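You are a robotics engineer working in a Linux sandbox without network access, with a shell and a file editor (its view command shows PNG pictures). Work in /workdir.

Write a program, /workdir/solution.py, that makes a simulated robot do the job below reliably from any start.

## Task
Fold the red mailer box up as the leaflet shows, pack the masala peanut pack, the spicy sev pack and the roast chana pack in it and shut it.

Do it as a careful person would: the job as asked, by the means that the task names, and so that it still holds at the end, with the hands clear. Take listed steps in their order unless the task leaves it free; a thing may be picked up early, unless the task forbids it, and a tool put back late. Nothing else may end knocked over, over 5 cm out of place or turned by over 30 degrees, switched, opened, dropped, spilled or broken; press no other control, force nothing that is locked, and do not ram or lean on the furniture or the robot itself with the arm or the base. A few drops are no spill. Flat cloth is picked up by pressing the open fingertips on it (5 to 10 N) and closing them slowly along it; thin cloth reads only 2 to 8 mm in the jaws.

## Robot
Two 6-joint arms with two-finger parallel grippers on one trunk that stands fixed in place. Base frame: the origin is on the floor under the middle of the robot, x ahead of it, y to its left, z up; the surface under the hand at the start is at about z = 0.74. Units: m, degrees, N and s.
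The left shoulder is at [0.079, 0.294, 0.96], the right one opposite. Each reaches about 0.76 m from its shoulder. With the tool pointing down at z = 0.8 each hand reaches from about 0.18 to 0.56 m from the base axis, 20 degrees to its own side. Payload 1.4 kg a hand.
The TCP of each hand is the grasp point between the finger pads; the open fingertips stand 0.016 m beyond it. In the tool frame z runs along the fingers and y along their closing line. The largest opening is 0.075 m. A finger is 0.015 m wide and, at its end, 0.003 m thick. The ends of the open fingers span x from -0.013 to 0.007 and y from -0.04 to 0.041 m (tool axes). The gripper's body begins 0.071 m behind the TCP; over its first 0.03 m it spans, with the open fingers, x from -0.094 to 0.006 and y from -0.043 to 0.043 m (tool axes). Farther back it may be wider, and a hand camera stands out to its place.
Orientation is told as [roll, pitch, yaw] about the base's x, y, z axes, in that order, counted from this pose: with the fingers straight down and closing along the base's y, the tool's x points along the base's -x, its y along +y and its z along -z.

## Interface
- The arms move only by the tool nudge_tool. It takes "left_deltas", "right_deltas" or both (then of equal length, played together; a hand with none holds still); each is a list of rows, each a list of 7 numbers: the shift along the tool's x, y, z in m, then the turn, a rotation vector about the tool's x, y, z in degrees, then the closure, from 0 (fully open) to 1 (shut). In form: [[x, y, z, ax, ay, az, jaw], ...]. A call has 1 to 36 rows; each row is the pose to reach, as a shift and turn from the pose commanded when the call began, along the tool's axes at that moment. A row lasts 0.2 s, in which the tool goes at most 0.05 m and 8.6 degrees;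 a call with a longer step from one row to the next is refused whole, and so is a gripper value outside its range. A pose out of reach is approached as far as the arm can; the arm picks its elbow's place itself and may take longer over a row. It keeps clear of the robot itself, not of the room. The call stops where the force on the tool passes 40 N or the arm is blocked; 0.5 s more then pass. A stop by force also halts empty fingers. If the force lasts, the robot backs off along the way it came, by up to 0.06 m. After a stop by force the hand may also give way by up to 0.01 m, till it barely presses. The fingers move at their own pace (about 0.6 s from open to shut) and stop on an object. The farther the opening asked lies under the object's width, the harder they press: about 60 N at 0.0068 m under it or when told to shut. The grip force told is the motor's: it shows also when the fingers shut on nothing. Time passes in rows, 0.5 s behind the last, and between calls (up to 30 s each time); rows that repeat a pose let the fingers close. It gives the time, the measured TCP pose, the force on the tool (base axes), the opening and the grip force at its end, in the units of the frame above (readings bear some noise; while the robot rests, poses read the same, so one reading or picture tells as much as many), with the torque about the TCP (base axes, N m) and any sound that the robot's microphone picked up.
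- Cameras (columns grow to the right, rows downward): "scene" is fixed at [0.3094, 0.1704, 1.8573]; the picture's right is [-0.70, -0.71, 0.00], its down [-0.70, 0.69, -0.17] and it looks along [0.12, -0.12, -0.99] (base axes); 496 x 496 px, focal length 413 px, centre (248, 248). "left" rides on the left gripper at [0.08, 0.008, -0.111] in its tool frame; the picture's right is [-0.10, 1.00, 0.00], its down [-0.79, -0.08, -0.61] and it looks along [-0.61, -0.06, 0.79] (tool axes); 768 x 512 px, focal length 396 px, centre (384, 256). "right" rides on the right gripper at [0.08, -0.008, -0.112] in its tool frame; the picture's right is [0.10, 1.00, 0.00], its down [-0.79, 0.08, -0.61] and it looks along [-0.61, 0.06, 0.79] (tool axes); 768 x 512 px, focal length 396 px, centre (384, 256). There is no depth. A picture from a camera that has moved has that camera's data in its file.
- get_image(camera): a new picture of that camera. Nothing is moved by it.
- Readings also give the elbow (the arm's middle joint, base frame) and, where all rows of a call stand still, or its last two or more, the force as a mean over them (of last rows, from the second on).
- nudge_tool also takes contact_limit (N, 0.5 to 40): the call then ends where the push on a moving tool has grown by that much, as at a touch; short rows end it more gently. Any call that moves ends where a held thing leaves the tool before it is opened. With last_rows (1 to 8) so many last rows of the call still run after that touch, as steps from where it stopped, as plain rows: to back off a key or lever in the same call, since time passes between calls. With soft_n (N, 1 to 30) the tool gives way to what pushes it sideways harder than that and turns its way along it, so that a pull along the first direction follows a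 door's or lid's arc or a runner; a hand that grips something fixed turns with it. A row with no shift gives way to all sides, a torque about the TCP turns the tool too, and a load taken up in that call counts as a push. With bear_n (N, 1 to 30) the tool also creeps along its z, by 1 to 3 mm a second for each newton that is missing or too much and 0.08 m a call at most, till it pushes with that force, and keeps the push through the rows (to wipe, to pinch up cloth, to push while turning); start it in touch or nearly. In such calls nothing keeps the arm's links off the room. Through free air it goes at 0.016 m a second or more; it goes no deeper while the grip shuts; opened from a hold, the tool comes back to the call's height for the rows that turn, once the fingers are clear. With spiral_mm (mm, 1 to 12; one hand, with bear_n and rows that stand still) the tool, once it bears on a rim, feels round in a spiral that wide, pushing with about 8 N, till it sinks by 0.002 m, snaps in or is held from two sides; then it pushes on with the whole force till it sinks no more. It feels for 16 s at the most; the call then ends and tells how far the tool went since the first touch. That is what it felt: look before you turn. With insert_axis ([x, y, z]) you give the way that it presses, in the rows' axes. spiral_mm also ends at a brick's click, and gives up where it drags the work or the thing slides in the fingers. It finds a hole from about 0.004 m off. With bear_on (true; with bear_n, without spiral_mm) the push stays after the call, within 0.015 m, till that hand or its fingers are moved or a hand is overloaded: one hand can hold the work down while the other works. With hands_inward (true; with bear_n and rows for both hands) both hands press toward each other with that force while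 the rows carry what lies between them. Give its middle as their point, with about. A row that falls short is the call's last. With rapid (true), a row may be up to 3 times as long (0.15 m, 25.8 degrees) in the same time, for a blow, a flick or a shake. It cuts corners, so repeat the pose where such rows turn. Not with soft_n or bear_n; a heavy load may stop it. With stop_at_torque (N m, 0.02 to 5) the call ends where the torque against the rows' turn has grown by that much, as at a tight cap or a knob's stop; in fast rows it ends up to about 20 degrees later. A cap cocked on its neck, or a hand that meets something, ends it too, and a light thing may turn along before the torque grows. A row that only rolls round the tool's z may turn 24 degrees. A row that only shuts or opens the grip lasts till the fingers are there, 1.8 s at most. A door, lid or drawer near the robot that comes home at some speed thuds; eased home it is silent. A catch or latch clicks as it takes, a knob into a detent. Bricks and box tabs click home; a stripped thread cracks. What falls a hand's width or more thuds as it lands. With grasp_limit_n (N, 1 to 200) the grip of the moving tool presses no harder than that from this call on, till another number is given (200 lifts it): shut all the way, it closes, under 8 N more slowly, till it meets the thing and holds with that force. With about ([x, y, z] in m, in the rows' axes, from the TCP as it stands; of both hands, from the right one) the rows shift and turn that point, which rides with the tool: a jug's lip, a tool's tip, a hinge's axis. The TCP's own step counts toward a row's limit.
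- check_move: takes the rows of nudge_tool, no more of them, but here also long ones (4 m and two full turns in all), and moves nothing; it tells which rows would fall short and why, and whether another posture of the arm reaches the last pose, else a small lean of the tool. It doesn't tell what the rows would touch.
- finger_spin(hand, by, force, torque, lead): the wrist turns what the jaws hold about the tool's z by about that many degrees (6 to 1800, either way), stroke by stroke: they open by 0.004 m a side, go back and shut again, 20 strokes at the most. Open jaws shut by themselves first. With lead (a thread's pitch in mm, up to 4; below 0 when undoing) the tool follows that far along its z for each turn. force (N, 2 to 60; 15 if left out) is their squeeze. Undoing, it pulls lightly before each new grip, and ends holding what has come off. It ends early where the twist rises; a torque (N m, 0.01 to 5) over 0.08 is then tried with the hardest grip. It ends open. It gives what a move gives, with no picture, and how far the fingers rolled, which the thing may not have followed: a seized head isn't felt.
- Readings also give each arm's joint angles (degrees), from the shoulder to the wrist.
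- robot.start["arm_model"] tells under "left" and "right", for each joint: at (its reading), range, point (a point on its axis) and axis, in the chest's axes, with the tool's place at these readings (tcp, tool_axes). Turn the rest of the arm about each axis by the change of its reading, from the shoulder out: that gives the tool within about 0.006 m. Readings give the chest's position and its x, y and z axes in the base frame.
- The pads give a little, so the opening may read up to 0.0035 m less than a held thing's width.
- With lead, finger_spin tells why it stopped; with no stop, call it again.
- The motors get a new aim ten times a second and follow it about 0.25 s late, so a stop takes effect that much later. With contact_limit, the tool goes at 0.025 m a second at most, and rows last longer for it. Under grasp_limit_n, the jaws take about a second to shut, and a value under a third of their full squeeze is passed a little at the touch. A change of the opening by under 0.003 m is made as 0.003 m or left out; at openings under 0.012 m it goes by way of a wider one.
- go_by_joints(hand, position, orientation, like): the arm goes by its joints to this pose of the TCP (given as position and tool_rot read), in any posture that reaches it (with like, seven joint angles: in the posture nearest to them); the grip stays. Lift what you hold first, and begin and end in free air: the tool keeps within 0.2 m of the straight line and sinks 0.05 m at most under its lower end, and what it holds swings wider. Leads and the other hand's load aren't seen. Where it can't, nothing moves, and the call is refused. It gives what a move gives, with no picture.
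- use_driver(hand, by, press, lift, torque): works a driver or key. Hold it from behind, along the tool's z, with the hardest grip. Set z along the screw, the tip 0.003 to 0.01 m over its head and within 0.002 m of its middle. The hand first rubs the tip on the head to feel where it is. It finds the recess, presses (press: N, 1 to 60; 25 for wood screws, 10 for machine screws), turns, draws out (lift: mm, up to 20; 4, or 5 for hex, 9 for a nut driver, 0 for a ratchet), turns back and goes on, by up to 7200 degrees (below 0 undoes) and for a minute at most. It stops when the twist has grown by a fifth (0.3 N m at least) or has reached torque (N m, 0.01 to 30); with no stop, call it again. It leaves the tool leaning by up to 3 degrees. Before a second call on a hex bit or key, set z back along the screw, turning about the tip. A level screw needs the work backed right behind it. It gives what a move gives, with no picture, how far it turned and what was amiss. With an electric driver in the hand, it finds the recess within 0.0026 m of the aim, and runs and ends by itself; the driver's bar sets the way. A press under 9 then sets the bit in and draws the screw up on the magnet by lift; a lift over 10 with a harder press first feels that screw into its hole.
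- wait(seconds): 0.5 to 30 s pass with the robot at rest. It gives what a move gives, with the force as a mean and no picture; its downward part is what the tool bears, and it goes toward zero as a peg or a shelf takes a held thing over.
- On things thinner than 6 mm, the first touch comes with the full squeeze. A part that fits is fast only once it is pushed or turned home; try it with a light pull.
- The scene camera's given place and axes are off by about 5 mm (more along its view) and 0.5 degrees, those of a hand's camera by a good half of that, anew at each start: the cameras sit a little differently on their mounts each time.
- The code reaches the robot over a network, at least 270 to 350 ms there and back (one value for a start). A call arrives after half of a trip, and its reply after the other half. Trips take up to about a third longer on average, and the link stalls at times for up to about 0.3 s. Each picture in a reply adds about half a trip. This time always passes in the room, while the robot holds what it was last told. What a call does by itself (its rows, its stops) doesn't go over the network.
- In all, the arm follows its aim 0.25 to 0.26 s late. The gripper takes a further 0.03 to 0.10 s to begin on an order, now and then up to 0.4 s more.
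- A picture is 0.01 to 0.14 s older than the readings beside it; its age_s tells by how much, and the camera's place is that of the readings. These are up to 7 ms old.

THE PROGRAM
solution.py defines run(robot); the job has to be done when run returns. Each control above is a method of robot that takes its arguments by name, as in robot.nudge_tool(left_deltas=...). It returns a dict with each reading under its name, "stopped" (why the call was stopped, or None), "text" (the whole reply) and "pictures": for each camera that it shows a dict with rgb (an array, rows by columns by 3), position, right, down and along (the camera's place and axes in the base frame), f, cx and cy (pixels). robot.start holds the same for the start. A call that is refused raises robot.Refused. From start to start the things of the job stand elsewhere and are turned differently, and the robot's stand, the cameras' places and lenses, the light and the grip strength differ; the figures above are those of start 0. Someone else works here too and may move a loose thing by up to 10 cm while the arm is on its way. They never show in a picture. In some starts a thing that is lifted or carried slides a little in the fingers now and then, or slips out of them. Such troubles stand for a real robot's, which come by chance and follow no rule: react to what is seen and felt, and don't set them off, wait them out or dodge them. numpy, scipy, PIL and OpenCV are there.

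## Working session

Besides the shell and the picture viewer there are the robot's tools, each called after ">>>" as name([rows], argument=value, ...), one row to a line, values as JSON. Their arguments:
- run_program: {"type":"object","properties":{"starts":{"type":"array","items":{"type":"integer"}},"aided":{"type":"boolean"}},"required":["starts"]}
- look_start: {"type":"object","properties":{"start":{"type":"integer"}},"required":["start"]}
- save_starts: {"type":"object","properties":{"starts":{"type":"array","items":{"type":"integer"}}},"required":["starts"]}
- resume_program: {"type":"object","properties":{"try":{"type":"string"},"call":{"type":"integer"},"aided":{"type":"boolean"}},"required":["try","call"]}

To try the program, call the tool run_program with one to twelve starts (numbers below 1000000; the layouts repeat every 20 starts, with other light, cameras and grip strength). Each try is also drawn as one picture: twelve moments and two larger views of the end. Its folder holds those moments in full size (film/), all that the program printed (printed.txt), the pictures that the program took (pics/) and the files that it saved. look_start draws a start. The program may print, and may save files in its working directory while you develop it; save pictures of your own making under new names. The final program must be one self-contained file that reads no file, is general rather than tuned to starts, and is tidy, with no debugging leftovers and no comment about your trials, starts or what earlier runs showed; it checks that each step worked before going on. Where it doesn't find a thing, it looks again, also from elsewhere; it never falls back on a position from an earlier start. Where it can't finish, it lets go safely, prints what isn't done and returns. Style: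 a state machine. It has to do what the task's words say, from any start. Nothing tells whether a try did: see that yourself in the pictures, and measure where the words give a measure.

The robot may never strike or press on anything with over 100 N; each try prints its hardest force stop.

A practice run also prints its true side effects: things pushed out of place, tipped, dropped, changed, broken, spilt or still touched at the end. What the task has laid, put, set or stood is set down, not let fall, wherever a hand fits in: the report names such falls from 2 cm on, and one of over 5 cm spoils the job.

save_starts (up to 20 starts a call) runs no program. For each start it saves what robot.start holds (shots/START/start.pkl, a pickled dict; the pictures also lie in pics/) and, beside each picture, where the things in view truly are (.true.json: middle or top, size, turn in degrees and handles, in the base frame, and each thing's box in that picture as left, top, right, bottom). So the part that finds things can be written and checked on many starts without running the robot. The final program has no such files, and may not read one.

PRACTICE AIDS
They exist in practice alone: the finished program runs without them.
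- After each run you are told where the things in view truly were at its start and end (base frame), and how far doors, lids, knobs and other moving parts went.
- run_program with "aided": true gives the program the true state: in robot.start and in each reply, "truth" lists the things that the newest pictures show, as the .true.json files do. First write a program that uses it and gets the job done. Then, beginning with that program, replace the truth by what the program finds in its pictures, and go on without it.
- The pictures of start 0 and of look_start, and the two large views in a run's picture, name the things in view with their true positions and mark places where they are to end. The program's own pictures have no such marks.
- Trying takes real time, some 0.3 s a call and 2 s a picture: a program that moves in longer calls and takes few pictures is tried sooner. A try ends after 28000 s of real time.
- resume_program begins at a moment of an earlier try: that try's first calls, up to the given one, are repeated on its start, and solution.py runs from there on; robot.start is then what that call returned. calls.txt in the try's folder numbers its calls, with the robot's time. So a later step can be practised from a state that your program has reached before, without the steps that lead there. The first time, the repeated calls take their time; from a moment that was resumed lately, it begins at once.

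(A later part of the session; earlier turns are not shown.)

```bash
cd /workdir && ls -la . src dev
```

```text
.:
total 92
drwxr-xr-x  9 agent agent  4096 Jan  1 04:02 .
drwxr-xr-x 22 root  root   4096 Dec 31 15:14 ..
drwxr-xr-x  2 agent agent  4096 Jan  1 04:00 dev
drwxr-xr-x  3 agent agent  4096 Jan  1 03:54 keep
lrwxrwxrwx  1 agent agent    15 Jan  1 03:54 last -> runs/075_start0
drwxr-xr-x  2 agent agent  4096 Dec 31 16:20 pics
drwxr-xr-x 76 agent agent  4096 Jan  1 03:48 runs
drwxr-xr-x 22 agent agent  4096 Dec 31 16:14 shots
-rw-r--r--  1 agent agent 39198 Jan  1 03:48 solution.py
drwxr-xr-x  2 agent agent  4096 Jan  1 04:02 src
drwxr-xr-x  3 agent agent  4096 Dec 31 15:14 start0

dev:
total 300
drwxr-xr-x 2 agent agent 4096 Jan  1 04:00 .
drwxr-xr-x 9 agent agent 4096 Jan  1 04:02 ..
-rw-r--r-- 1 agent agent 1869 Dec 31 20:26 a1.py
-rw-r--r-- 1 agent agent 1593 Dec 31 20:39 a2.py
-rw-r--r-- 1 agent agent 1095 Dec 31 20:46 a3.py
-rw-r--r-- 1 agent agent  185 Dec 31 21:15 a4.py
-rw-r--r-- 1 agent agent 1917 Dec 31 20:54 a5.py
-rw-r--r-- 1 agent agent 1802 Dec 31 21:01 a6.py
-rw-r--r-- 1 agent agent 1719 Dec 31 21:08 a7.py
-rw-r--r-- 1 agent agent  678 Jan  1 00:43 b1.py
-rw-r--r-- 1 agent agent  631 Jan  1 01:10 b2.py
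-rw-r--r-- 1 agent agent 1398 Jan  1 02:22 b3.py
-rw-r--r-- 1 agent agent 6120 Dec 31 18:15 base.py
-rw-r--r-- 1 agent agent 1015 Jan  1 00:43 beg.py
-rw-r--r-- 1 agent agent 2419 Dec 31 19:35 box.py
-rw-r--r-- 1 agent agent  677 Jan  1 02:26 c1.py
-rw-r--r-- 1 agent agent  452 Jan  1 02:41 c2.py
-rw-r--r-- 1 agent agent  581 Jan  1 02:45 c3.py
-rw-r--r-- 1 agent agent  195 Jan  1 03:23 c4.py
-rw-r--r-- 1 agent agent  538 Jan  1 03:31 c5.py
-rw-r--r-- 1 agent agent 1052 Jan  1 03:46 c6.py
-rw-r--r-- 1 agent agent  629 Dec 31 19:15 crop.py
-rw-r--r-- 1 agent agent 2386 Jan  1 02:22 dbg.py
-rw-r--r-- 1 agent agent 4299 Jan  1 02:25 dry.py
-rw-r--r-- 1 agent agent 1277 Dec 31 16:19 e1.py
-rw-r--r-- 1 agent agent 1407 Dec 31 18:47 e10.py
-rw-r--r-- 1 agent agent 1299 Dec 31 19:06 e12.py
-rw-r--r-- 1 agent agent 1723 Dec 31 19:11 e13.py
-rw-r--r-- 1 agent agent 1722 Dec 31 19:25 e14.py
-rw-r--r-- 1 agent agent 1640 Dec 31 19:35 e15.py
-rw-r--r-- 1 agent agent 1113 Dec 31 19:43 e16.py
-rw-r--r-- 1 agent agent 1439 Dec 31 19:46 e17.py
-rw-r--r-- 1 agent agent 1476 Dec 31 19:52 e18.py
-rw-r--r-- 1 agent agent 1516 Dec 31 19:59 e19.py
-rw-r--r-- 1 agent agent  922 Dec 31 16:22 e2.py
-rw-r--r-- 1 agent agent 1461 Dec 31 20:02 e20.py
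-rw-r--r-- 1 agent agent 1194 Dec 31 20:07 e21.py
-rw-r--r-- 1 agent agent 1138 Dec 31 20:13 e22.py
-rw-r--r-- 1 agent agent 1066 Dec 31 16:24 e3.py
-rw-r--r-- 1 agent agent 1405 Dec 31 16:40 e4.py
-rw-r--r-- 1 agent agent 1358 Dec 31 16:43 e5.py
-rw-r--r-- 1 agent agent  853 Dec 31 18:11 e6.py
-rw-r--r-- 1 agent agent  939 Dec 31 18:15 e7.py
-rw-r--r-- 1 agent agent 1219 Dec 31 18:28 e8.py
-rw-r--r-- 1 agent agent 1047 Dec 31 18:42 e9.py
-rw-r--r-- 1 agent agent 7255 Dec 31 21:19 fold.py
-rw-r--r-- 1 agent agent 5169 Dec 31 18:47 geo.py
-rw-r--r-- 1 agent agent 3046 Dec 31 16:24 kin.py
-rwxr-xr-x 1 agent agent  162 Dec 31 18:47 lg.sh
-rw-r--r-- 1 agent agent 8147 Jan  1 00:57 lib.py
-rw-r--r-- 1 agent agent 5473 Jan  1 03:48 lid.py
-rwxr-xr-x 1 agent agent  232 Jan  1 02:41 mk.sh
-rw-r--r-- 1 agent agent  778 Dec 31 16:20 mont.py
-rw-r--r-- 1 agent agent 1320 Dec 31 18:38 ov.py
-rw-r--r-- 1 agent agent 2566 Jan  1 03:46 pack.py
-rw-r--r-- 1 agent agent  573 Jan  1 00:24 scan.py
-rw-r--r-- 1 agent agent 6340 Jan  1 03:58 see.py
-rw-r--r-- 1 agent agent 6311 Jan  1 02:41 side.py
-rw-r--r-- 1 agent agent 2574 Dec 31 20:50 steps.py
-rw-r--r-- 1 agent agent 4190 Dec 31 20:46 steps_old.py
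-rw-r--r-- 1 agent agent 4064 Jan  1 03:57 v1.py
-rw-r--r-- 1 agent agent 1185 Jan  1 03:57 v2.py
-rw-r--r-- 1 agent agent 1230 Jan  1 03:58 v3.py
-rw-r--r-- 1 agent agent  712 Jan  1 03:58 v4.py
-rw-r--r-- 1 agent agent 1001 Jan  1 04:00 v5.py
-rw-r--r-- 1 agent agent  722 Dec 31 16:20 vis.py

src:
total 40
drwxr-xr-x 2 agent agent  4096 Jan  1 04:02 .
drwxr-xr-x 9 agent agent  4096 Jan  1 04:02 ..
-rw-r--r-- 1 agent agent 12031 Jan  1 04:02 a_arms.py
-rw-r--r-- 1 agent agent  3394 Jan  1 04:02 b_box.py
-rw-r--r-- 1 agent agent 14402 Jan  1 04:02 c_see.py
```

```bash
cd /workdir && cat src/a_arms.py src/b_box.py
```

```text
"""Fold the red mailer box up, pack the three snack packs in it and shut it.

Lengths are in mm, angles in degrees and forces in N; only the calls to the robot use metres.
The box frame has its origin under the middle of the base, X towards the lid and Y to the left.
"""
import re
from dataclasses import dataclass, replace

import cv2
import numpy as np
from scipy.ndimage import map_coordinates
from scipy.optimize import least_squares
from scipy.spatial.transform import Rotation


class Trouble(Exception):
    """A step did not go as planned."""


# ------------------------------------------------------------------------------------ geometry

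def vec(*values):
    return np.array(values, float)


def unit(v):
    return v / np.linalg.norm(v)


def sind(angle):
    return np.sin(np.radians(angle))


def cosd(angle):
    return np.cos(np.radians(angle))


def heading(v):
    return np.degrees(np.arctan2(v[1], v[0]))


def turn(v):
    """The rotation matrix of a rotation vector."""
    angle = np.linalg.norm(v)
    if angle < 1e-9:
        return np.eye(3)
    K = np.array([[0, -v[2], v[1]], [v[2], 0, -v[0]], [-v[1], v[0], 0]]) / angle
    return np.eye(3) + sind(angle) * K + (1 - cosd(angle)) * K @ K


def rot(axis, angle):
    return turn(unit(axis) * angle)


def turn_of(R):
    return Rotation.from_matrix(R).as_rotvec(degrees=True)


EX, EY, EZ = np.eye(3)
TABLE = 740.0


# ---------------------------------------------------------------------------------------- arms

HANDS = ('left', 'right')
SIDE = {'left': 1, 'right': -1}
OPEN = 75.0
TIP = vec(0, 0, 16)
DOWN = np.diag([-1.0, 1, -1])
JOINT_LOW = vec(-148, -88, 2, -88, 2, -118)
JOINT_HIGH = vec(173, 118, 175, 88, 178, 118)
JOINT_STIFFNESS = vec(80, 80, 80, 10, 10, 10) * 1000  # N mm per radian


def tool(azimuth, slope, roll=0):
    """Fingers towards the azimuth, sloping down; without roll they close level, camera behind."""
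    return rot(EZ, azimuth) @ rot(EY, slope - 90) @ DOWN @ rot(EZ, roll)


def foot(hand):
    """Where the arm's first axis passes the shoulder."""
    return vec(60, 300 * SIDE[hand], 960)


def forward(hand, q):
    """The TCP, the tool's axes, and a point and the axis of each joint."""
    s = SIDE[hand]
    out = vec(cosd(q[0]), -s * sind(q[0]), 0)
    across = vec(-out[1], out[0], 0)

    def link(angle):
        return sind(angle) * out + cosd(angle) * EZ

    shoulder = foot(hand) + 20 * out
    elbow = shoulder + 264 * link(q[1])
    bend = elbow + 245 * link(q[1] + q[2]) + 60 * link(q[1] + q[2] - 90)
    pitch = q[1] + q[2] + q[3]
    wrist, up = bend + 74 * link(pitch), link(pitch - 90)
    z = rot(s * up, q[4] - 90) @ link(pitch)
    x = rot(-s * z, q[5]) @ -up
    points = np.array([foot(hand), shoulder, elbow, bend, wrist, wrist])
    axes = np.array([-s * EZ, across, across, across, s * up, -s * z])
    return wrist + 166 * z + 44 * x, np.c_[x, np.cross(z, x), z], points, axes


def inverse(hand, tcp, R):
    """The joint angles for a pose of the tool; one that is too far gives a stretched arm."""
    s, z = SIDE[hand], R[:, 2]
    wrist = tcp + R @ vec(-44, 0, -166) - foot(hand)
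    out = unit(wrist * (1, 1, 0))
    pitch = np.arctan2(-z[2], z @ out)
    r, h = wrist @ out - 20 - 74 * np.cos(pitch), wrist[2] + 74 * np.sin(pitch)
    upper, fore, span = 264, np.hypot(245, 60), np.hypot(r, h)
    first = np.arctan2(h, r) + np.arccos(np.clip(
        (upper ** 2 + span ** 2 - fore ** 2) / (2 * upper * span), -1, 1))
    second = np.arctan2(h - upper * np.sin(first), r - upper * np.cos(first)) - np.arctan2(60, 245)
    unrolled = -(np.sin(pitch) * out + np.cos(pitch) * EZ)
    return np.degrees([
        -s * np.arctan2(out[1], out[0]), np.pi / 2 - first, first - second, pitch + second,
        np.pi / 2 + s * np.arcsin(np.clip(z @ np.cross(EZ, out), -1, 1)),
        -s * np.arctan2(np.cross(unrolled, R[:, 0]) @ z, unrolled @ R[:, 0])])


def read_pose(reading, hand):
    R = Rotation.from_euler('xyz', reading[hand + '_tool_rot'], degrees=True).as_matrix() @ DOWN
    return vec(*reading[hand + '_position']) * 1000, R


def read_joints(reading, hand):
    return np.delete(reading[hand + '_joint angles'], 2)


def true_pose(reading, hand, offset):
    """The pose of the tool, given how far each joint is from its reading."""
    q, (p, R) = read_joints(reading, hand), read_pose(reading, hand)
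    (p0, R0), (p1, R1) = forward(hand, q)[:2], forward(hand, q + offset)[:2]
    return p + p1 - p0, R1 @ R0.T @ R


@dataclass
class Aim:
    """Where the point `at` of the tool is to be, how the tool is turned, and what it pushes with.

    gap is the opening of the jaws (None keeps it) and pace the longest row on the way there.
    """
    point: np.ndarray
    R: np.ndarray
    at: np.ndarray = (0, 0, 16)
    push: np.ndarray = (0, 0, 0)
    gap: float = None
    pace: float = None

    def __post_init__(self):
        self.point, self.at, self.push = vec(*self.point), vec(*self.at), vec(*self.push)

    @property
    def tcp(self):
        return self.point - self.R @ self.at

    def but(self, **changes):
        return replace(self, **{'gap': None, 'pace': None, **changes})

    def shifted(self, by, **changes):
        return self.but(point=self.point + by, **changes)

    def turned(self, pivot, R, **changes):
        return self.but(point=pivot + R @ (self.point - pivot), R=R @ self.R, **changes)


def leeway(hand, aim):
    """How many degrees the aim leaves to a joint's limit or to a nearly stretched elbow."""
    q = inverse(hand, aim.tcp, aim.R)
    return min((q - JOINT_LOW).min(), (JOINT_HIGH - q).min(), q[2] - 25)


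class Arms:
    """Moves the two soft arms by aims in true room coordinates."""

    def __init__(self, robot):
        self.robot, self.reading = robot, robot.start
        self.offset = {hand: np.zeros(6) for hand in HANDS}
        self.sent = {hand: read_pose(self.reading, hand) for hand in HANDS}
        self.gap = {hand: min(OPEN, self.width(hand)) for hand in HANDS}
        self.aim = {hand: Aim(*self.sent[hand], at=(0, 0, 0)) for hand in HANDS}
        self.unsure = set(HANDS)

    def width(self, hand):
        return self.reading[hand + '_grip_width'] * 1000

    def here(self, hand, **changes):
        """The hand's last aim, moved to where the hand has got to and without a push."""
        p, R = true_pose(self.reading, hand, self.offset[hand])
        return self.aim[hand].but(**{'point': p + R @ self.aim[hand].at, 'push': (0, 0, 0), **changes})

    def where(self, hand):
        return self.here(hand).point

    def joints(self, hand, aim):
        """Joint angles for an aim; at a joint's limit the tool leans so as to keep to the point."""
        low, high = JOINT_LOW + self.offset[hand], JOINT_HIGH + self.offset[hand]
        low[2] = 20
        q = inverse(hand, aim.tcp, aim.R)
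        if np.all((low < q) & (q < high)):
            return q

        def miss(q):
            p, R = forward(hand, q)[:2]
            return np.r_[p + R @ aim.at - aim.point, 0.5 * turn_of(R @ aim.R.T)]

        best = least_squares(miss, np.clip(q, low + 1, high - 1), bounds=(low, high), xtol=1e-4)
        if np.linalg.norm(best.fun[3:]) > 0.5 * 20:
            raise Trouble(f'the {hand} hand cannot reach {aim.point.round()}')
        return best.x

    def command(self, hand, aim):
        """The pose to ask for, so that the joints give way to the aim under its push."""
        q = self.joints(hand, aim)
        _, _, points, axes = forward(hand, q)
        give = np.degrees(np.cross(axes, aim.point - points) @ aim.push / JOINT_STIFFNESS)
        return forward(hand, np.clip(q + give - self.offset[hand], JOINT_LOW, JOINT_HIGH))[:2]

    def rows(self, hand, aims, pace, bend):
        """The poses and openings, row by row, that lead through the aims."""
        rows, (p0, R0), gap0 = [], self.sent[hand], self.gap[hand]
        for aim in aims:
            p, R = self.command(hand, aim)
            gap, v = gap0 if aim.gap is None else aim.gap, turn_of(R0.T @ R)
            n = int(np.ceil(max(1, np.linalg.norm(p - p0) / (aim.pace or pace), np.linalg.norm(v) / bend)))
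            rows += [(p0 + (p - p0) * k, R0 @ turn(v * k), gap0 + (gap - gap0) * k)
                     for k in np.arange(1, n + 1) / n]
            p0, R0, gap0 = p, R, gap
        return rows

    def play(self, paths, pace=40, bend=8, rest=0, **options):
        """Take the hands through their aims side by side, and return the number of clicks heard."""
        rows = {hand: self.rows(hand, aims, pace, bend) for hand, aims in paths.items()}
        self.aim.update({hand: aims[-1] for hand, aims in paths.items()})
        count = max(map(len, rows.values())) + rest
        for hand in rows:
            rows[hand] += rows[hand][-1:] * (count - len(rows[hand]))
        return self.send(rows, count, **options)

    def send(self, rows, count, holding=False, **options):
        """Send rows; a stop is trouble, unless card merely slid from between the fingers."""
        done = clicks = 0
        while done < count:
            last, deltas = min(done + 36, count), {}
            for hand in rows:
                p0, R0 = self.sent[hand]
                deltas[hand + '_deltas'] = [
                    np.r_[R0.T @ (p - p0) / 1000, turn_of(R0.T @ R), np.clip(1 - gap / OPEN, 0, 1)].tolist()
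                    for p, R, gap in rows[hand][done:last]]
            try:
                self.reading = self.robot.nudge_tool(**deltas, **options)
            except self.robot.Refused as refusal:
                raise Trouble(f'a move was refused: {refusal}')
            clicks += str(self.reading.get('heard')).count('click')
            stop = self.reading['stopped'] or '; '.join(
                f'{key}: {text}' for key, text in self.reading.items() if 'reach' in key)
            slid = 'left the tool' in stop and not holding and re.search(r'row (\d+)', stop)
            if slid:
                last = done + max(1, int(slid[1]))
            for hand in rows:
                p, R, self.gap[hand] = rows[hand][last - 1]
                self.sent[hand] = read_pose(self.reading, hand) if stop else (p, R)
            if stop:
                self.unsure |= set(rows)
                if not slid:
                    raise Trouble(stop)
            done = last
        return clicks

    def move(self, hand, *aims, **how):
        return self.play({hand: aims}, **how)

    def jaws(self, hand, gap, force=200):
        """Open or shut the fingers where they are, and wait for them."""
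        return self.send({hand: [(*self.sent[hand], gap)]}, 1, grasp_limit_n=force)

    def settle(self, hand):
        """Command the pose that the hand has, so that later shifts count from a known pose."""
        p, R = read_pose(self.reading, hand)
        angles = Rotation.from_matrix(R @ DOWN).as_euler('xyz', degrees=True)
        try:
            self.reading = self.robot.go_by_joints(
                hand=hand, position=(p / 1000).tolist(), orientation=angles.tolist(),
                like=list(self.reading[hand + '_joint angles']))
        except self.robot.Refused:
            return
        self.sent[hand] = p, R
        self.unsure.discard(hand)

    def swing(self, **goals):
        """Move through free air, along straight lines in the joints."""
        paths = {}
        for hand, aims in goals.items():
            if hand in self.unsure:
                self.settle(hand)
            q0, paths[hand] = inverse(hand, *self.sent[hand]) + self.offset[hand], []
            for aim in aims:
                q, (p0, R0) = self.joints(hand, aim), forward(hand, q0)[:2]
                n = int(np.ceil(max(1, np.linalg.norm(aim.tcp - p0) / 38, np.abs(q - q0).max() / 10,
                                    np.linalg.norm(turn_of(R0.T @ aim.R)) / 7.4)))
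                paths[hand] += [Aim(*forward(hand, q0 + (q - q0) * k / n)[:2], (0, 0, 0), gap=aim.gap)
                                for k in range(1, n)] + [aim]
                q0 = q
        self.play(paths, pace=49, bend=8.5)


# ----------------------------------------------------------------------------------------- box

CARD = 2.7
HALF_X, HALF_Y = 56.4, 93.2


def cut_blank():
    """For each panel its parent, its crease (axis and place) and its outline in the flat blank."""
    def mirrored(half):
        return half + [(x, -y) for x, y in half[::-1]]

    notch = [(-121.6 + 10 * sind(a), 10 * cosd(a)) for a in (0, 25, 50, 75)]
    corner = [(264 + 25 * sind(a), 52 + 25 * cosd(a)) for a in (0, 22, 45, 68, 90)]
    panels = {
        'base': (None, None, mirrored([(-HALF_X, HALF_Y), (HALF_X, HALF_Y)])),
        'front': ('base', (0, -HALF_X), mirrored([(-HALF_X, 89.8), (-121.6, 89.8)] + notch)),
        'back': ('base', (0, HALF_X), mirrored([(HALF_X, 89.8), (121.7, 89.8)])),
        'lid': ('back', (0, 121.7), mirrored([(121.7, 81.6), (230.7, 81.6)])),
        'tuck': ('lid', (0, 230.7), mirrored([(230.7, 77)] + corner))}
    ear = [(60, 89.8), (60, 139), (63, 142), (104, 142), (117.3, 118), (119.5, 89.8)]
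    wing = [(123, 81.6), (128, 100), (138, 113), (151, 124.5), (171, 137), (204, 137), (223.5, 81.6)]
    for side, s in SIDE.items():
        for name, parent, crease, outline in (
                ('front ear', 'front', 89.8, [(-x, y) for x, y in ear]),
                ('back ear', 'back', 89.8, ear),
                ('wing', 'lid', 81.6, wing),
                ('outer', 'base', HALF_Y, [(-58.2, HALF_Y), (-58.2, 158.3), (58.2, 158.3), (58.2, HALF_Y)]),
                ('top', f'{side} outer', 158.3, [(-54, 158.3), (-54, 165.3), (54, 165.3), (54, 158.3)]),
                ('inner', f'{side} top', 165.3, [(-54, 165.3), (-51, 228.3), (51, 228.3), (54, 165.3)])):
            panels[f'{side} {name}'] = parent, (1, s * crease), [(x, s * y) for x, y in outline]
    return panels


def crease_of(name):
    """A point of the panel's crease in the flat blank, and the way from it into the panel."""
    axis, place = PANELS[name][1]
    out = np.eye(3)[axis] * np.sign(place)
    return out * abs(place) + EZ * CARD / 2, out


PANELS = cut_blank()
NAMES = list(PANELS)
CREASES = {name: (crease_of(name)[0], np.cross(crease_of(name)[1], EZ)) for name in NAMES[1:]}


def fold(angles):
    """For each panel the turn and shift that take its flat coordinates to the box frame."""
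    frames = {'base': (np.eye(3), np.zeros(3))}
    for name, (point, axis) in CREASES.items():
        R, t = frames[PANELS[name][0]]
        bend = turn(axis * angles.get(name, 0))
        frames[name] = R @ bend, t + R @ (point - bend @ point)
    return frames


class Box:
    """Where the box stands and how far each crease is folded."""

    def __init__(self, x, y, yaw):
        self.angles = dict.fromkeys(CREASES, 0.0)
        self.place(x, y, yaw)

    def place(self, x, y, yaw):
        self.pose, self.origin, self.R = vec(x, y, yaw), vec(x, y, TABLE), rot(EZ, yaw)

    def world(self, point):
        return self.origin + self.R @ vec(*point)

    def local(self, point):
        return self.R.T @ (point - self.origin)

    def panel(self, name, angles=()):
        """The frame of a panel, with some creases taken to be folded otherwise."""
        return fold({**self.angles, **dict(angles)})[name]

    def aim(self, point, R, push=(0, 0, 0), **more):
        """An aim that is given in the box frame."""
        return Aim(self.world(point), self.R @ R, push=self.R @ vec(*push), **more)
```

```bash
cd /workdir && cat src/c_see.py
```

```text
# -------------------------------------------------------------------------------------- seeing

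def chart_blank():
    """A map of the flat blank's panels, and points all round them: panel, place, way out, cut or not."""
    chart, rows = np.full((600, 600), -1, np.int32), []
    for k, outline in enumerate(OUTLINES):
        cv2.fillPoly(chart, [np.round((outline[:, :2] + 300) * 16).astype(np.int32)], k, shift=4)
    for k, outline in enumerate(OUTLINES):
        ahead = np.roll(outline, -1, 0)
        up = EZ * np.sign(np.cross(outline, ahead).sum(0)[2])
        for a, b in zip(outline, ahead):
            n, out = int(np.linalg.norm(b - a) / 6), np.cross(unit(b - a), up)
            for p in a + np.outer((np.arange(n) + 0.5) / max(n, 1), b - a):
                x, y, _ = np.round(p + 2 * out + 300).astype(int)
                rows.append((k, p, out, chart[y, x] < 0))
    return chart, *map(np.array, zip(*rows))


def carries(name, panel):
    """Whether the panel moves with the crease of that name."""
    return panel is not None and (panel == name or carries(name, PANELS[panel][0]))


def corners(x, y, z):
    return np.array(np.meshgrid(x, y, z), float).reshape(3, -1).T


OUTLINES = [np.c_[outline, np.zeros(len(outline))] for _, _, outline in PANELS.values()]
CHART, RIM_PANEL, RIM, RIM_OUT, RIM_CUT = chart_blank()
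CARRIED = np.array([[carries(name, panel) for name in CREASES] for panel in NAMES])
BALL = np.array([unit(v) for v in corners(*[(-1, 0, 1)] * 3) if v.any()])
FINGER = np.r_[corners((-6, 6), (0, 3), 16), corners(-80, (0, 8), -45), corners(6, (0, 24), -45),
               corners((-95, 6), (0, 24), -58)]
GRIPPER = (corners((-95, 8), (-46, 46), (-60, -88)), corners((-74, -14), (-30, 30), (-85, -195)),
           np.r_[corners((66, 102), (-24, 24), (-133, -100)), corners(-15, (-6, 6), -120)])
FINGER_ENDS = np.array([(5, -39, 16), (5, 39, 16)])

# What a look estimates, as parts of one vector: each camera's seat on its mount (shift and turn),
# each arm's joint offsets, their play at that moment, the pose of the box and its creases.
MOUNT = {'scene': slice(0, 6), 'left': slice(6, 12), 'right': slice(12, 18)}
OFFSET = {'left': slice(18, 24), 'right': slice(24, 30)}
LASTING = 30
POSE, ANGLES = slice(30, 36), slice(36, 36 + len(CREASES))
PLAY = vec(0.3, 0.25, 0.3, 0.5, 0.5, 0.5)


class View:
    """A picture: where its camera is said to be, how red each pixel is, and which the robot hides."""

    def __init__(self, camera, picture, reading, offsets):
        self.camera, self.reading = camera, reading
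        self.rgb = cv2.GaussianBlur(picture['rgb'].astype(np.float32), (0, 0), 0.8)
        r, g, b = self.rgb.transpose(2, 0, 1)
        self.red = np.clip((r - g - np.abs(g - b)) / (r + 12), 0, 1)
        self.f, self.centre = picture['f'], vec(picture['cx'], picture['cy']) - 0.5
        self.seat = vec(*picture['position']) * 1000, np.c_[picture['right'], picture['down'], picture['along']]
        if camera in HANDS:
            p, R = read_pose(reading, camera)
            self.seat = R.T @ (self.seat[0] - p), R.T @ self.seat[1]
        self.scale = 4 if camera in HANDS else 1
        self.offsets = offsets

    def mounted(self, state):
        """The camera's place and axes on what carries it."""
        (at, axes), error = self.seat, state[MOUNT[self.camera]]
        return at + axes @ error[:3], axes @ turn(error[3:])

    def eye(self, state, play=0):
        """The camera's place and axes in the room."""
        at, axes = self.mounted(state)
        if self.camera not in HANDS:
            return at, axes
        p, R = true_pose(self.reading, self.camera, state[OFFSET[self.camera]] + play)
        return p + R @ at, R @ axes

    def pixels(self, points, eye):
        seen = (points - eye[0]) @ eye[1]
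        return self.centre + self.f * seen[..., :2] / np.maximum(seen[..., 2:], 5)

    def rays(self, pixels, eye):
        return np.c_[(pixels - self.centre) / self.f, np.ones(len(pixels))] @ eye[1].T

    def mask_robot(self, state):
        """Mark the pixels that the arms may hide, and weigh the others as card or not card."""
        eye, self.hidden = self.eye(state), np.zeros(self.red.shape, np.uint8)
        for hand in HANDS:
            p, R = true_pose(self.reading, hand, state[OFFSET[hand]])
            finger = FINGER + (0, self.reading[hand + '_grip_width'] * 500, 0)
            parts = [p + part @ R.T for part in (finger, finger * (1, -1, 1), *GRIPPER)]
            joints = forward(hand, read_joints(self.reading, hand))[2]
            parts += [np.r_[a + 45 * BALL, b + 45 * BALL] for a, b in zip(joints[1:4], joints[2:5])]
            for part in parts[:3] if hand == self.camera else parts:
                part = (part[:, None] + BALL * (2.5 if hand == self.camera else 10)).reshape(-1, 3)
                part = part[(part - eye[0]) @ eye[1][:, 2] > 12]
                if len(part) > 2:
                    cv2.fillConvexPoly(self.hidden, cv2.convexHull(self.pixels(part, eye).astype(np.int32)), 1)
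        self.weight = self.shrunk(np.clip((self.red - 0.33) * 8, -1, 1))

    def shrunk(self, evidence):
        return cv2.resize((evidence * (1 - self.hidden)).astype(np.float32), None, fx=1 / self.scale,
                          fy=1 / self.scale, interpolation=cv2.INTER_AREA)

    def shadow(self, outlines, eye):
        """The small picture's pixels that these flat shapes cover."""
        image = np.zeros(self.weight.shape, np.uint8)
        pixels = ((self.pixels(np.concatenate(outlines), eye) + 0.5) / self.scale - 0.5) * 8
        for polygon in np.split(np.clip(pixels, -3e4, 3e4).astype(np.int32), np.cumsum([*map(len, outlines)])[:-1]):
            cv2.fillPoly(image, [polygon], 1, shift=3)
        return image

    def cover(self, outlines, eye):
        """How well the shapes cover what is red and nothing else."""
        return float(np.vdot(self.shadow(outlines, eye), self.weight))

    def red_ends(self, pixels, ways, reach):
        """How far out from each pixel the red ends, and whether it does so clearly."""
        steps = np.arange(-reach - 3, reach + 4.0)
        x, y = (pixels[:, None] + steps[:, None] * ways[:, None]).transpose(2, 0, 1)
        red = np.minimum(map_coordinates(self.red, (y, x), order=1, mode='nearest'), 0.55)
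        hidden = map_coordinates(self.hidden, (y, x), order=0, cval=1)
        drop = (red[:, :-4] + red[:, 1:-3] - red[:, 3:-1] - red[:, 4:]) / 2
        drop *= (hidden[:, :-4] + hidden[:, 4:] == 0) & (red[:, :-4] > 0.3)
        best = 1 + np.argmax((drop * (1 - 0.4 * (steps[2:-2] / reach) ** 2))[:, 1:-1], 1)
        before, peak, after = (drop[np.arange(len(best)), best + k] for k in (-1, 0, 1))
        fine = np.clip((before - after) / np.minimum(2 * (before - 2 * peak + after), -1e-3), -1, 1)
        return steps[best + 2] + fine, peak > 0.17


class Shape:
    """The panels of the box in the room, as a state vector has them."""

    def __init__(self, state):
        x, y, yaw, lift, roll, pitch = state[POSE]
        frames = fold(dict(zip(CREASES, state[ANGLES]))).values()
        self.origin, self.R = vec(x, y, TABLE + lift), rot(EZ, yaw) @ turn(vec(roll, pitch, 0))
        self.turns = self.R @ np.array([R for R, _ in frames])
        self.shifts = self.origin + np.array([t for _, t in frames]) @ self.R.T

    def outlines(self):
        return [(flat + EZ * CARD / 2) @ R.T + t for flat, R, t in zip(OUTLINES, self.turns, self.shifts)]

    def faces(self, at):
        """The height, in the flat blank, of the face that each panel turns to this place."""
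        return np.where(np.sum((at - self.shifts) * self.turns[:, :, 2], 1) > CARD / 2, CARD, 0)

    def first_hit(self, at, rays):
        """How far along each ray it first meets the card."""
        start, ways = np.einsum('kj,kji->ki', at - self.shifts, self.turns)[:, None], rays @ self.turns
        far = (self.faces(at)[:, None] - start[..., 2]) / (ways[..., 2] + 1e-9)
        x, y, _ = np.clip(np.round(start + far[..., None] * ways + 300), 0, 599).astype(int).transpose(2, 0, 1)
        return np.where((CHART[y, x] == np.arange(len(NAMES))[:, None]) & (far > 0), far, np.inf).min(0)

    def edges(self, view, eye):
        """The rim points where red should end in this view: panel, place, pixel and way out."""
        def placed(flat):
            return np.einsum('nij,nj->ni', self.turns[RIM_PANEL], flat) + self.shifts[RIM_PANEL]

        face = np.outer(self.faces(eye[0])[RIM_PANEL], EZ)
        points = placed(RIM + face)
        pixels, depth = view.pixels(points, eye), (points - eye[0]) @ eye[1][:, 2]
        along, out, rim = (view.pixels(placed(RIM + to), eye) - pixels
                           for to in (face + np.cross(EZ, RIM_OUT), face + RIM_OUT, CARD * EZ - face))
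        ways = along[:, ::-1] * (1, -1) / (np.linalg.norm(along, axis=1)[:, None] + 1e-9)
        ways *= np.sign(np.sum(out * ways, 1))[:, None]
        k = np.flatnonzero((depth > 30) & np.all((pixels > 4) & (pixels < 2 * view.centre - 4), 1))
        k = k[view.hidden[pixels[k, 1].astype(int), pixels[k, 0].astype(int)] == 0]
        spread = np.sum(out * ways, 1)[k] + 0.02
        by = np.maximum(2.5, 1.6 * spread)
        within, beyond = (self.first_hit(eye[0], view.rays(pixels[k] + s * by[:, None] * ways[k], eye))
                          for s in (-1, 1))
        cut_shows = RIM_CUT[k] & (np.sum(rim * ways, 1)[k] > 2) & (beyond > depth[k])
        k = k[(np.abs(within - depth[k]) < by / spread + 3) & (np.isinf(beyond) | cut_shows)]
        return RIM_PANEL[k], points[k], pixels[k], ways[k]

    def twists(self):
        """How the panels move with each number of the pose and with each crease."""
        turns = [twist(R @ point + t, R @ axis)
                 for (point, axis), R, t in zip(CREASES.values(), self.turns[1:], self.shifts[1:])]
        pose = [slide(EX), slide(EY), twist(self.origin, EZ), slide(EZ),
                twist(self.origin, self.R[:, 0]), twist(self.origin, self.R[:, 1])]
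        return np.array(pose).T, np.array(turns).T


def slide(way):
    return np.r_[way, 0, 0, 0]


def twist(point, axis):
    return np.radians(np.r_[np.cross(point, axis), axis])


def pulls(view, eye, points, ways):
    """How far each point's pixel goes along its way for a unit slide or twist of the point."""
    seen = (points - eye[0]) @ eye[1]
    slope = np.c_[ways, -np.sum(ways * seen[:, :2], 1) / seen[:, 2]] * view.f / seen[:, 2:] @ eye[1].T
    return np.c_[slope, np.cross(points, slope)], view.f / seen[:, 2]


def mount_twists(eye):
    return np.array([slide(axis) for axis in eye[1].T] + [twist(eye[0], axis) for axis in eye[1].T]).T


def climb(score, start, spread, tries, rng):
    """Improve a vector by random steps in one or two of its numbers at a time."""
    best, top = start, score(start)
    free = np.flatnonzero(spread)
    for _ in range(tries):
        trial, k = best.copy(), rng.choice(free, rng.integers(1, 3))
        trial[k] += rng.normal(size=len(k)) * spread[k] * rng.choice((0.15, 0.5, 1.5))
        value = score(trial)
        if value > top:
            best, top = trial, value
    return best, top


class Eyes:
    """Fits the folded blank to pictures, and learns on the way how cameras and joints are off."""

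    def __init__(self, robot, arms, box):
        self.robot, self.arms, self.box = robot, arms, box
        self.rng = np.random.default_rng(0)
        self.errors = np.zeros(LASTING)
        hand_mount, joints = (3, 3, 5, 0.3, 0.3, 0.3), (1, 1, 1.3, 2.5, 2.5, 2.5)
        self.covariance = np.diag(np.r_[5, 5, 9, 0.5, 0.5, 0.5, hand_mount, hand_mount, joints, joints] ** 2)
        self.doubt = {}

    def state(self):
        return np.r_[self.errors, self.box.pose, 0, 0, 0, [self.box.angles[name] for name in CREASES]]

    def take(self, camera):
        picture = self.robot.get_image(camera=camera)['pictures'][camera]
        view = View(camera, picture, self.arms.reading, self.arms.offset)
        view.mask_robot(self.errors)
        return view

    def fit(self, views, start, prior, spread, reaches):
        """Move the model's edges onto those in the pictures; return it with its doubt and its match."""
        size = len(start) + 6 * len(views)
        state, prior = np.r_[start, np.zeros(size - len(start))], np.r_[prior, np.zeros(size - len(start))]
        known = np.diag(np.r_[np.ones(LASTING), spread, np.tile(PLAY, len(views))] ** -2.0)
        known[:LASTING, :LASTING] = np.linalg.inv(self.covariance)
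        for reach in reaches:
            shape, found = Shape(state), []
            for k, view in enumerate(views):
                play = slice(len(start) + 6 * k, len(start) + 6 * k + 6)
                found.append(self.measure(view, shape, state, play, reach))
            panel, slopes, misses, noise, clear = map(np.concatenate, zip(*found))
            step = np.zeros(size)
            for slack in (4, 4, 2, 1, 1, 1):
                left = (misses - slopes @ step) / noise
                weight = clear / (3 * noise * (1 + (left / slack) ** 2)) ** 2
                information = known + slopes.T @ (weight[:, None] * slopes)
                step = np.linalg.solve(information, slopes.T @ (weight * misses) + known @ (prior - state))
            state = state + step
        hits = clear & (np.abs(left) < 1.5)
        return state[:len(start)], np.linalg.inv(information), panel, hits

    def measure(self, view, shape, state, play, reach):
        """For each expected edge in a view: panel, slopes by the state, miss, noise, and if it is clear."""
        eye = view.eye(state, state[play])
        panel, points, pixels, ways = shape.edges(view, eye)
        pull, zoom = pulls(view, eye, points, ways)
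        slopes = np.zeros((len(panel), len(state)))
        of_pose, of_creases = shape.twists()
        slopes[:, POSE], slopes[:, ANGLES] = pull @ of_pose, pull @ of_creases * CARRIED[panel]
        slopes[:, MOUNT[view.camera]] = -pull @ mount_twists(eye)
        if view.camera in HANDS:
            joints = forward(view.camera, read_joints(view.reading, view.camera))[2:]
            slopes[:, play] = slopes[:, OFFSET[view.camera]] = -pull @ np.array([*map(twist, *joints)]).T
        else:
            reach = max(3, reach // 3)
        misses, clear = view.red_ends(pixels, ways, reach)
        return panel, slopes, misses, np.hypot(max(0.6, reach / 5), 0.5 * zoom), clear
```

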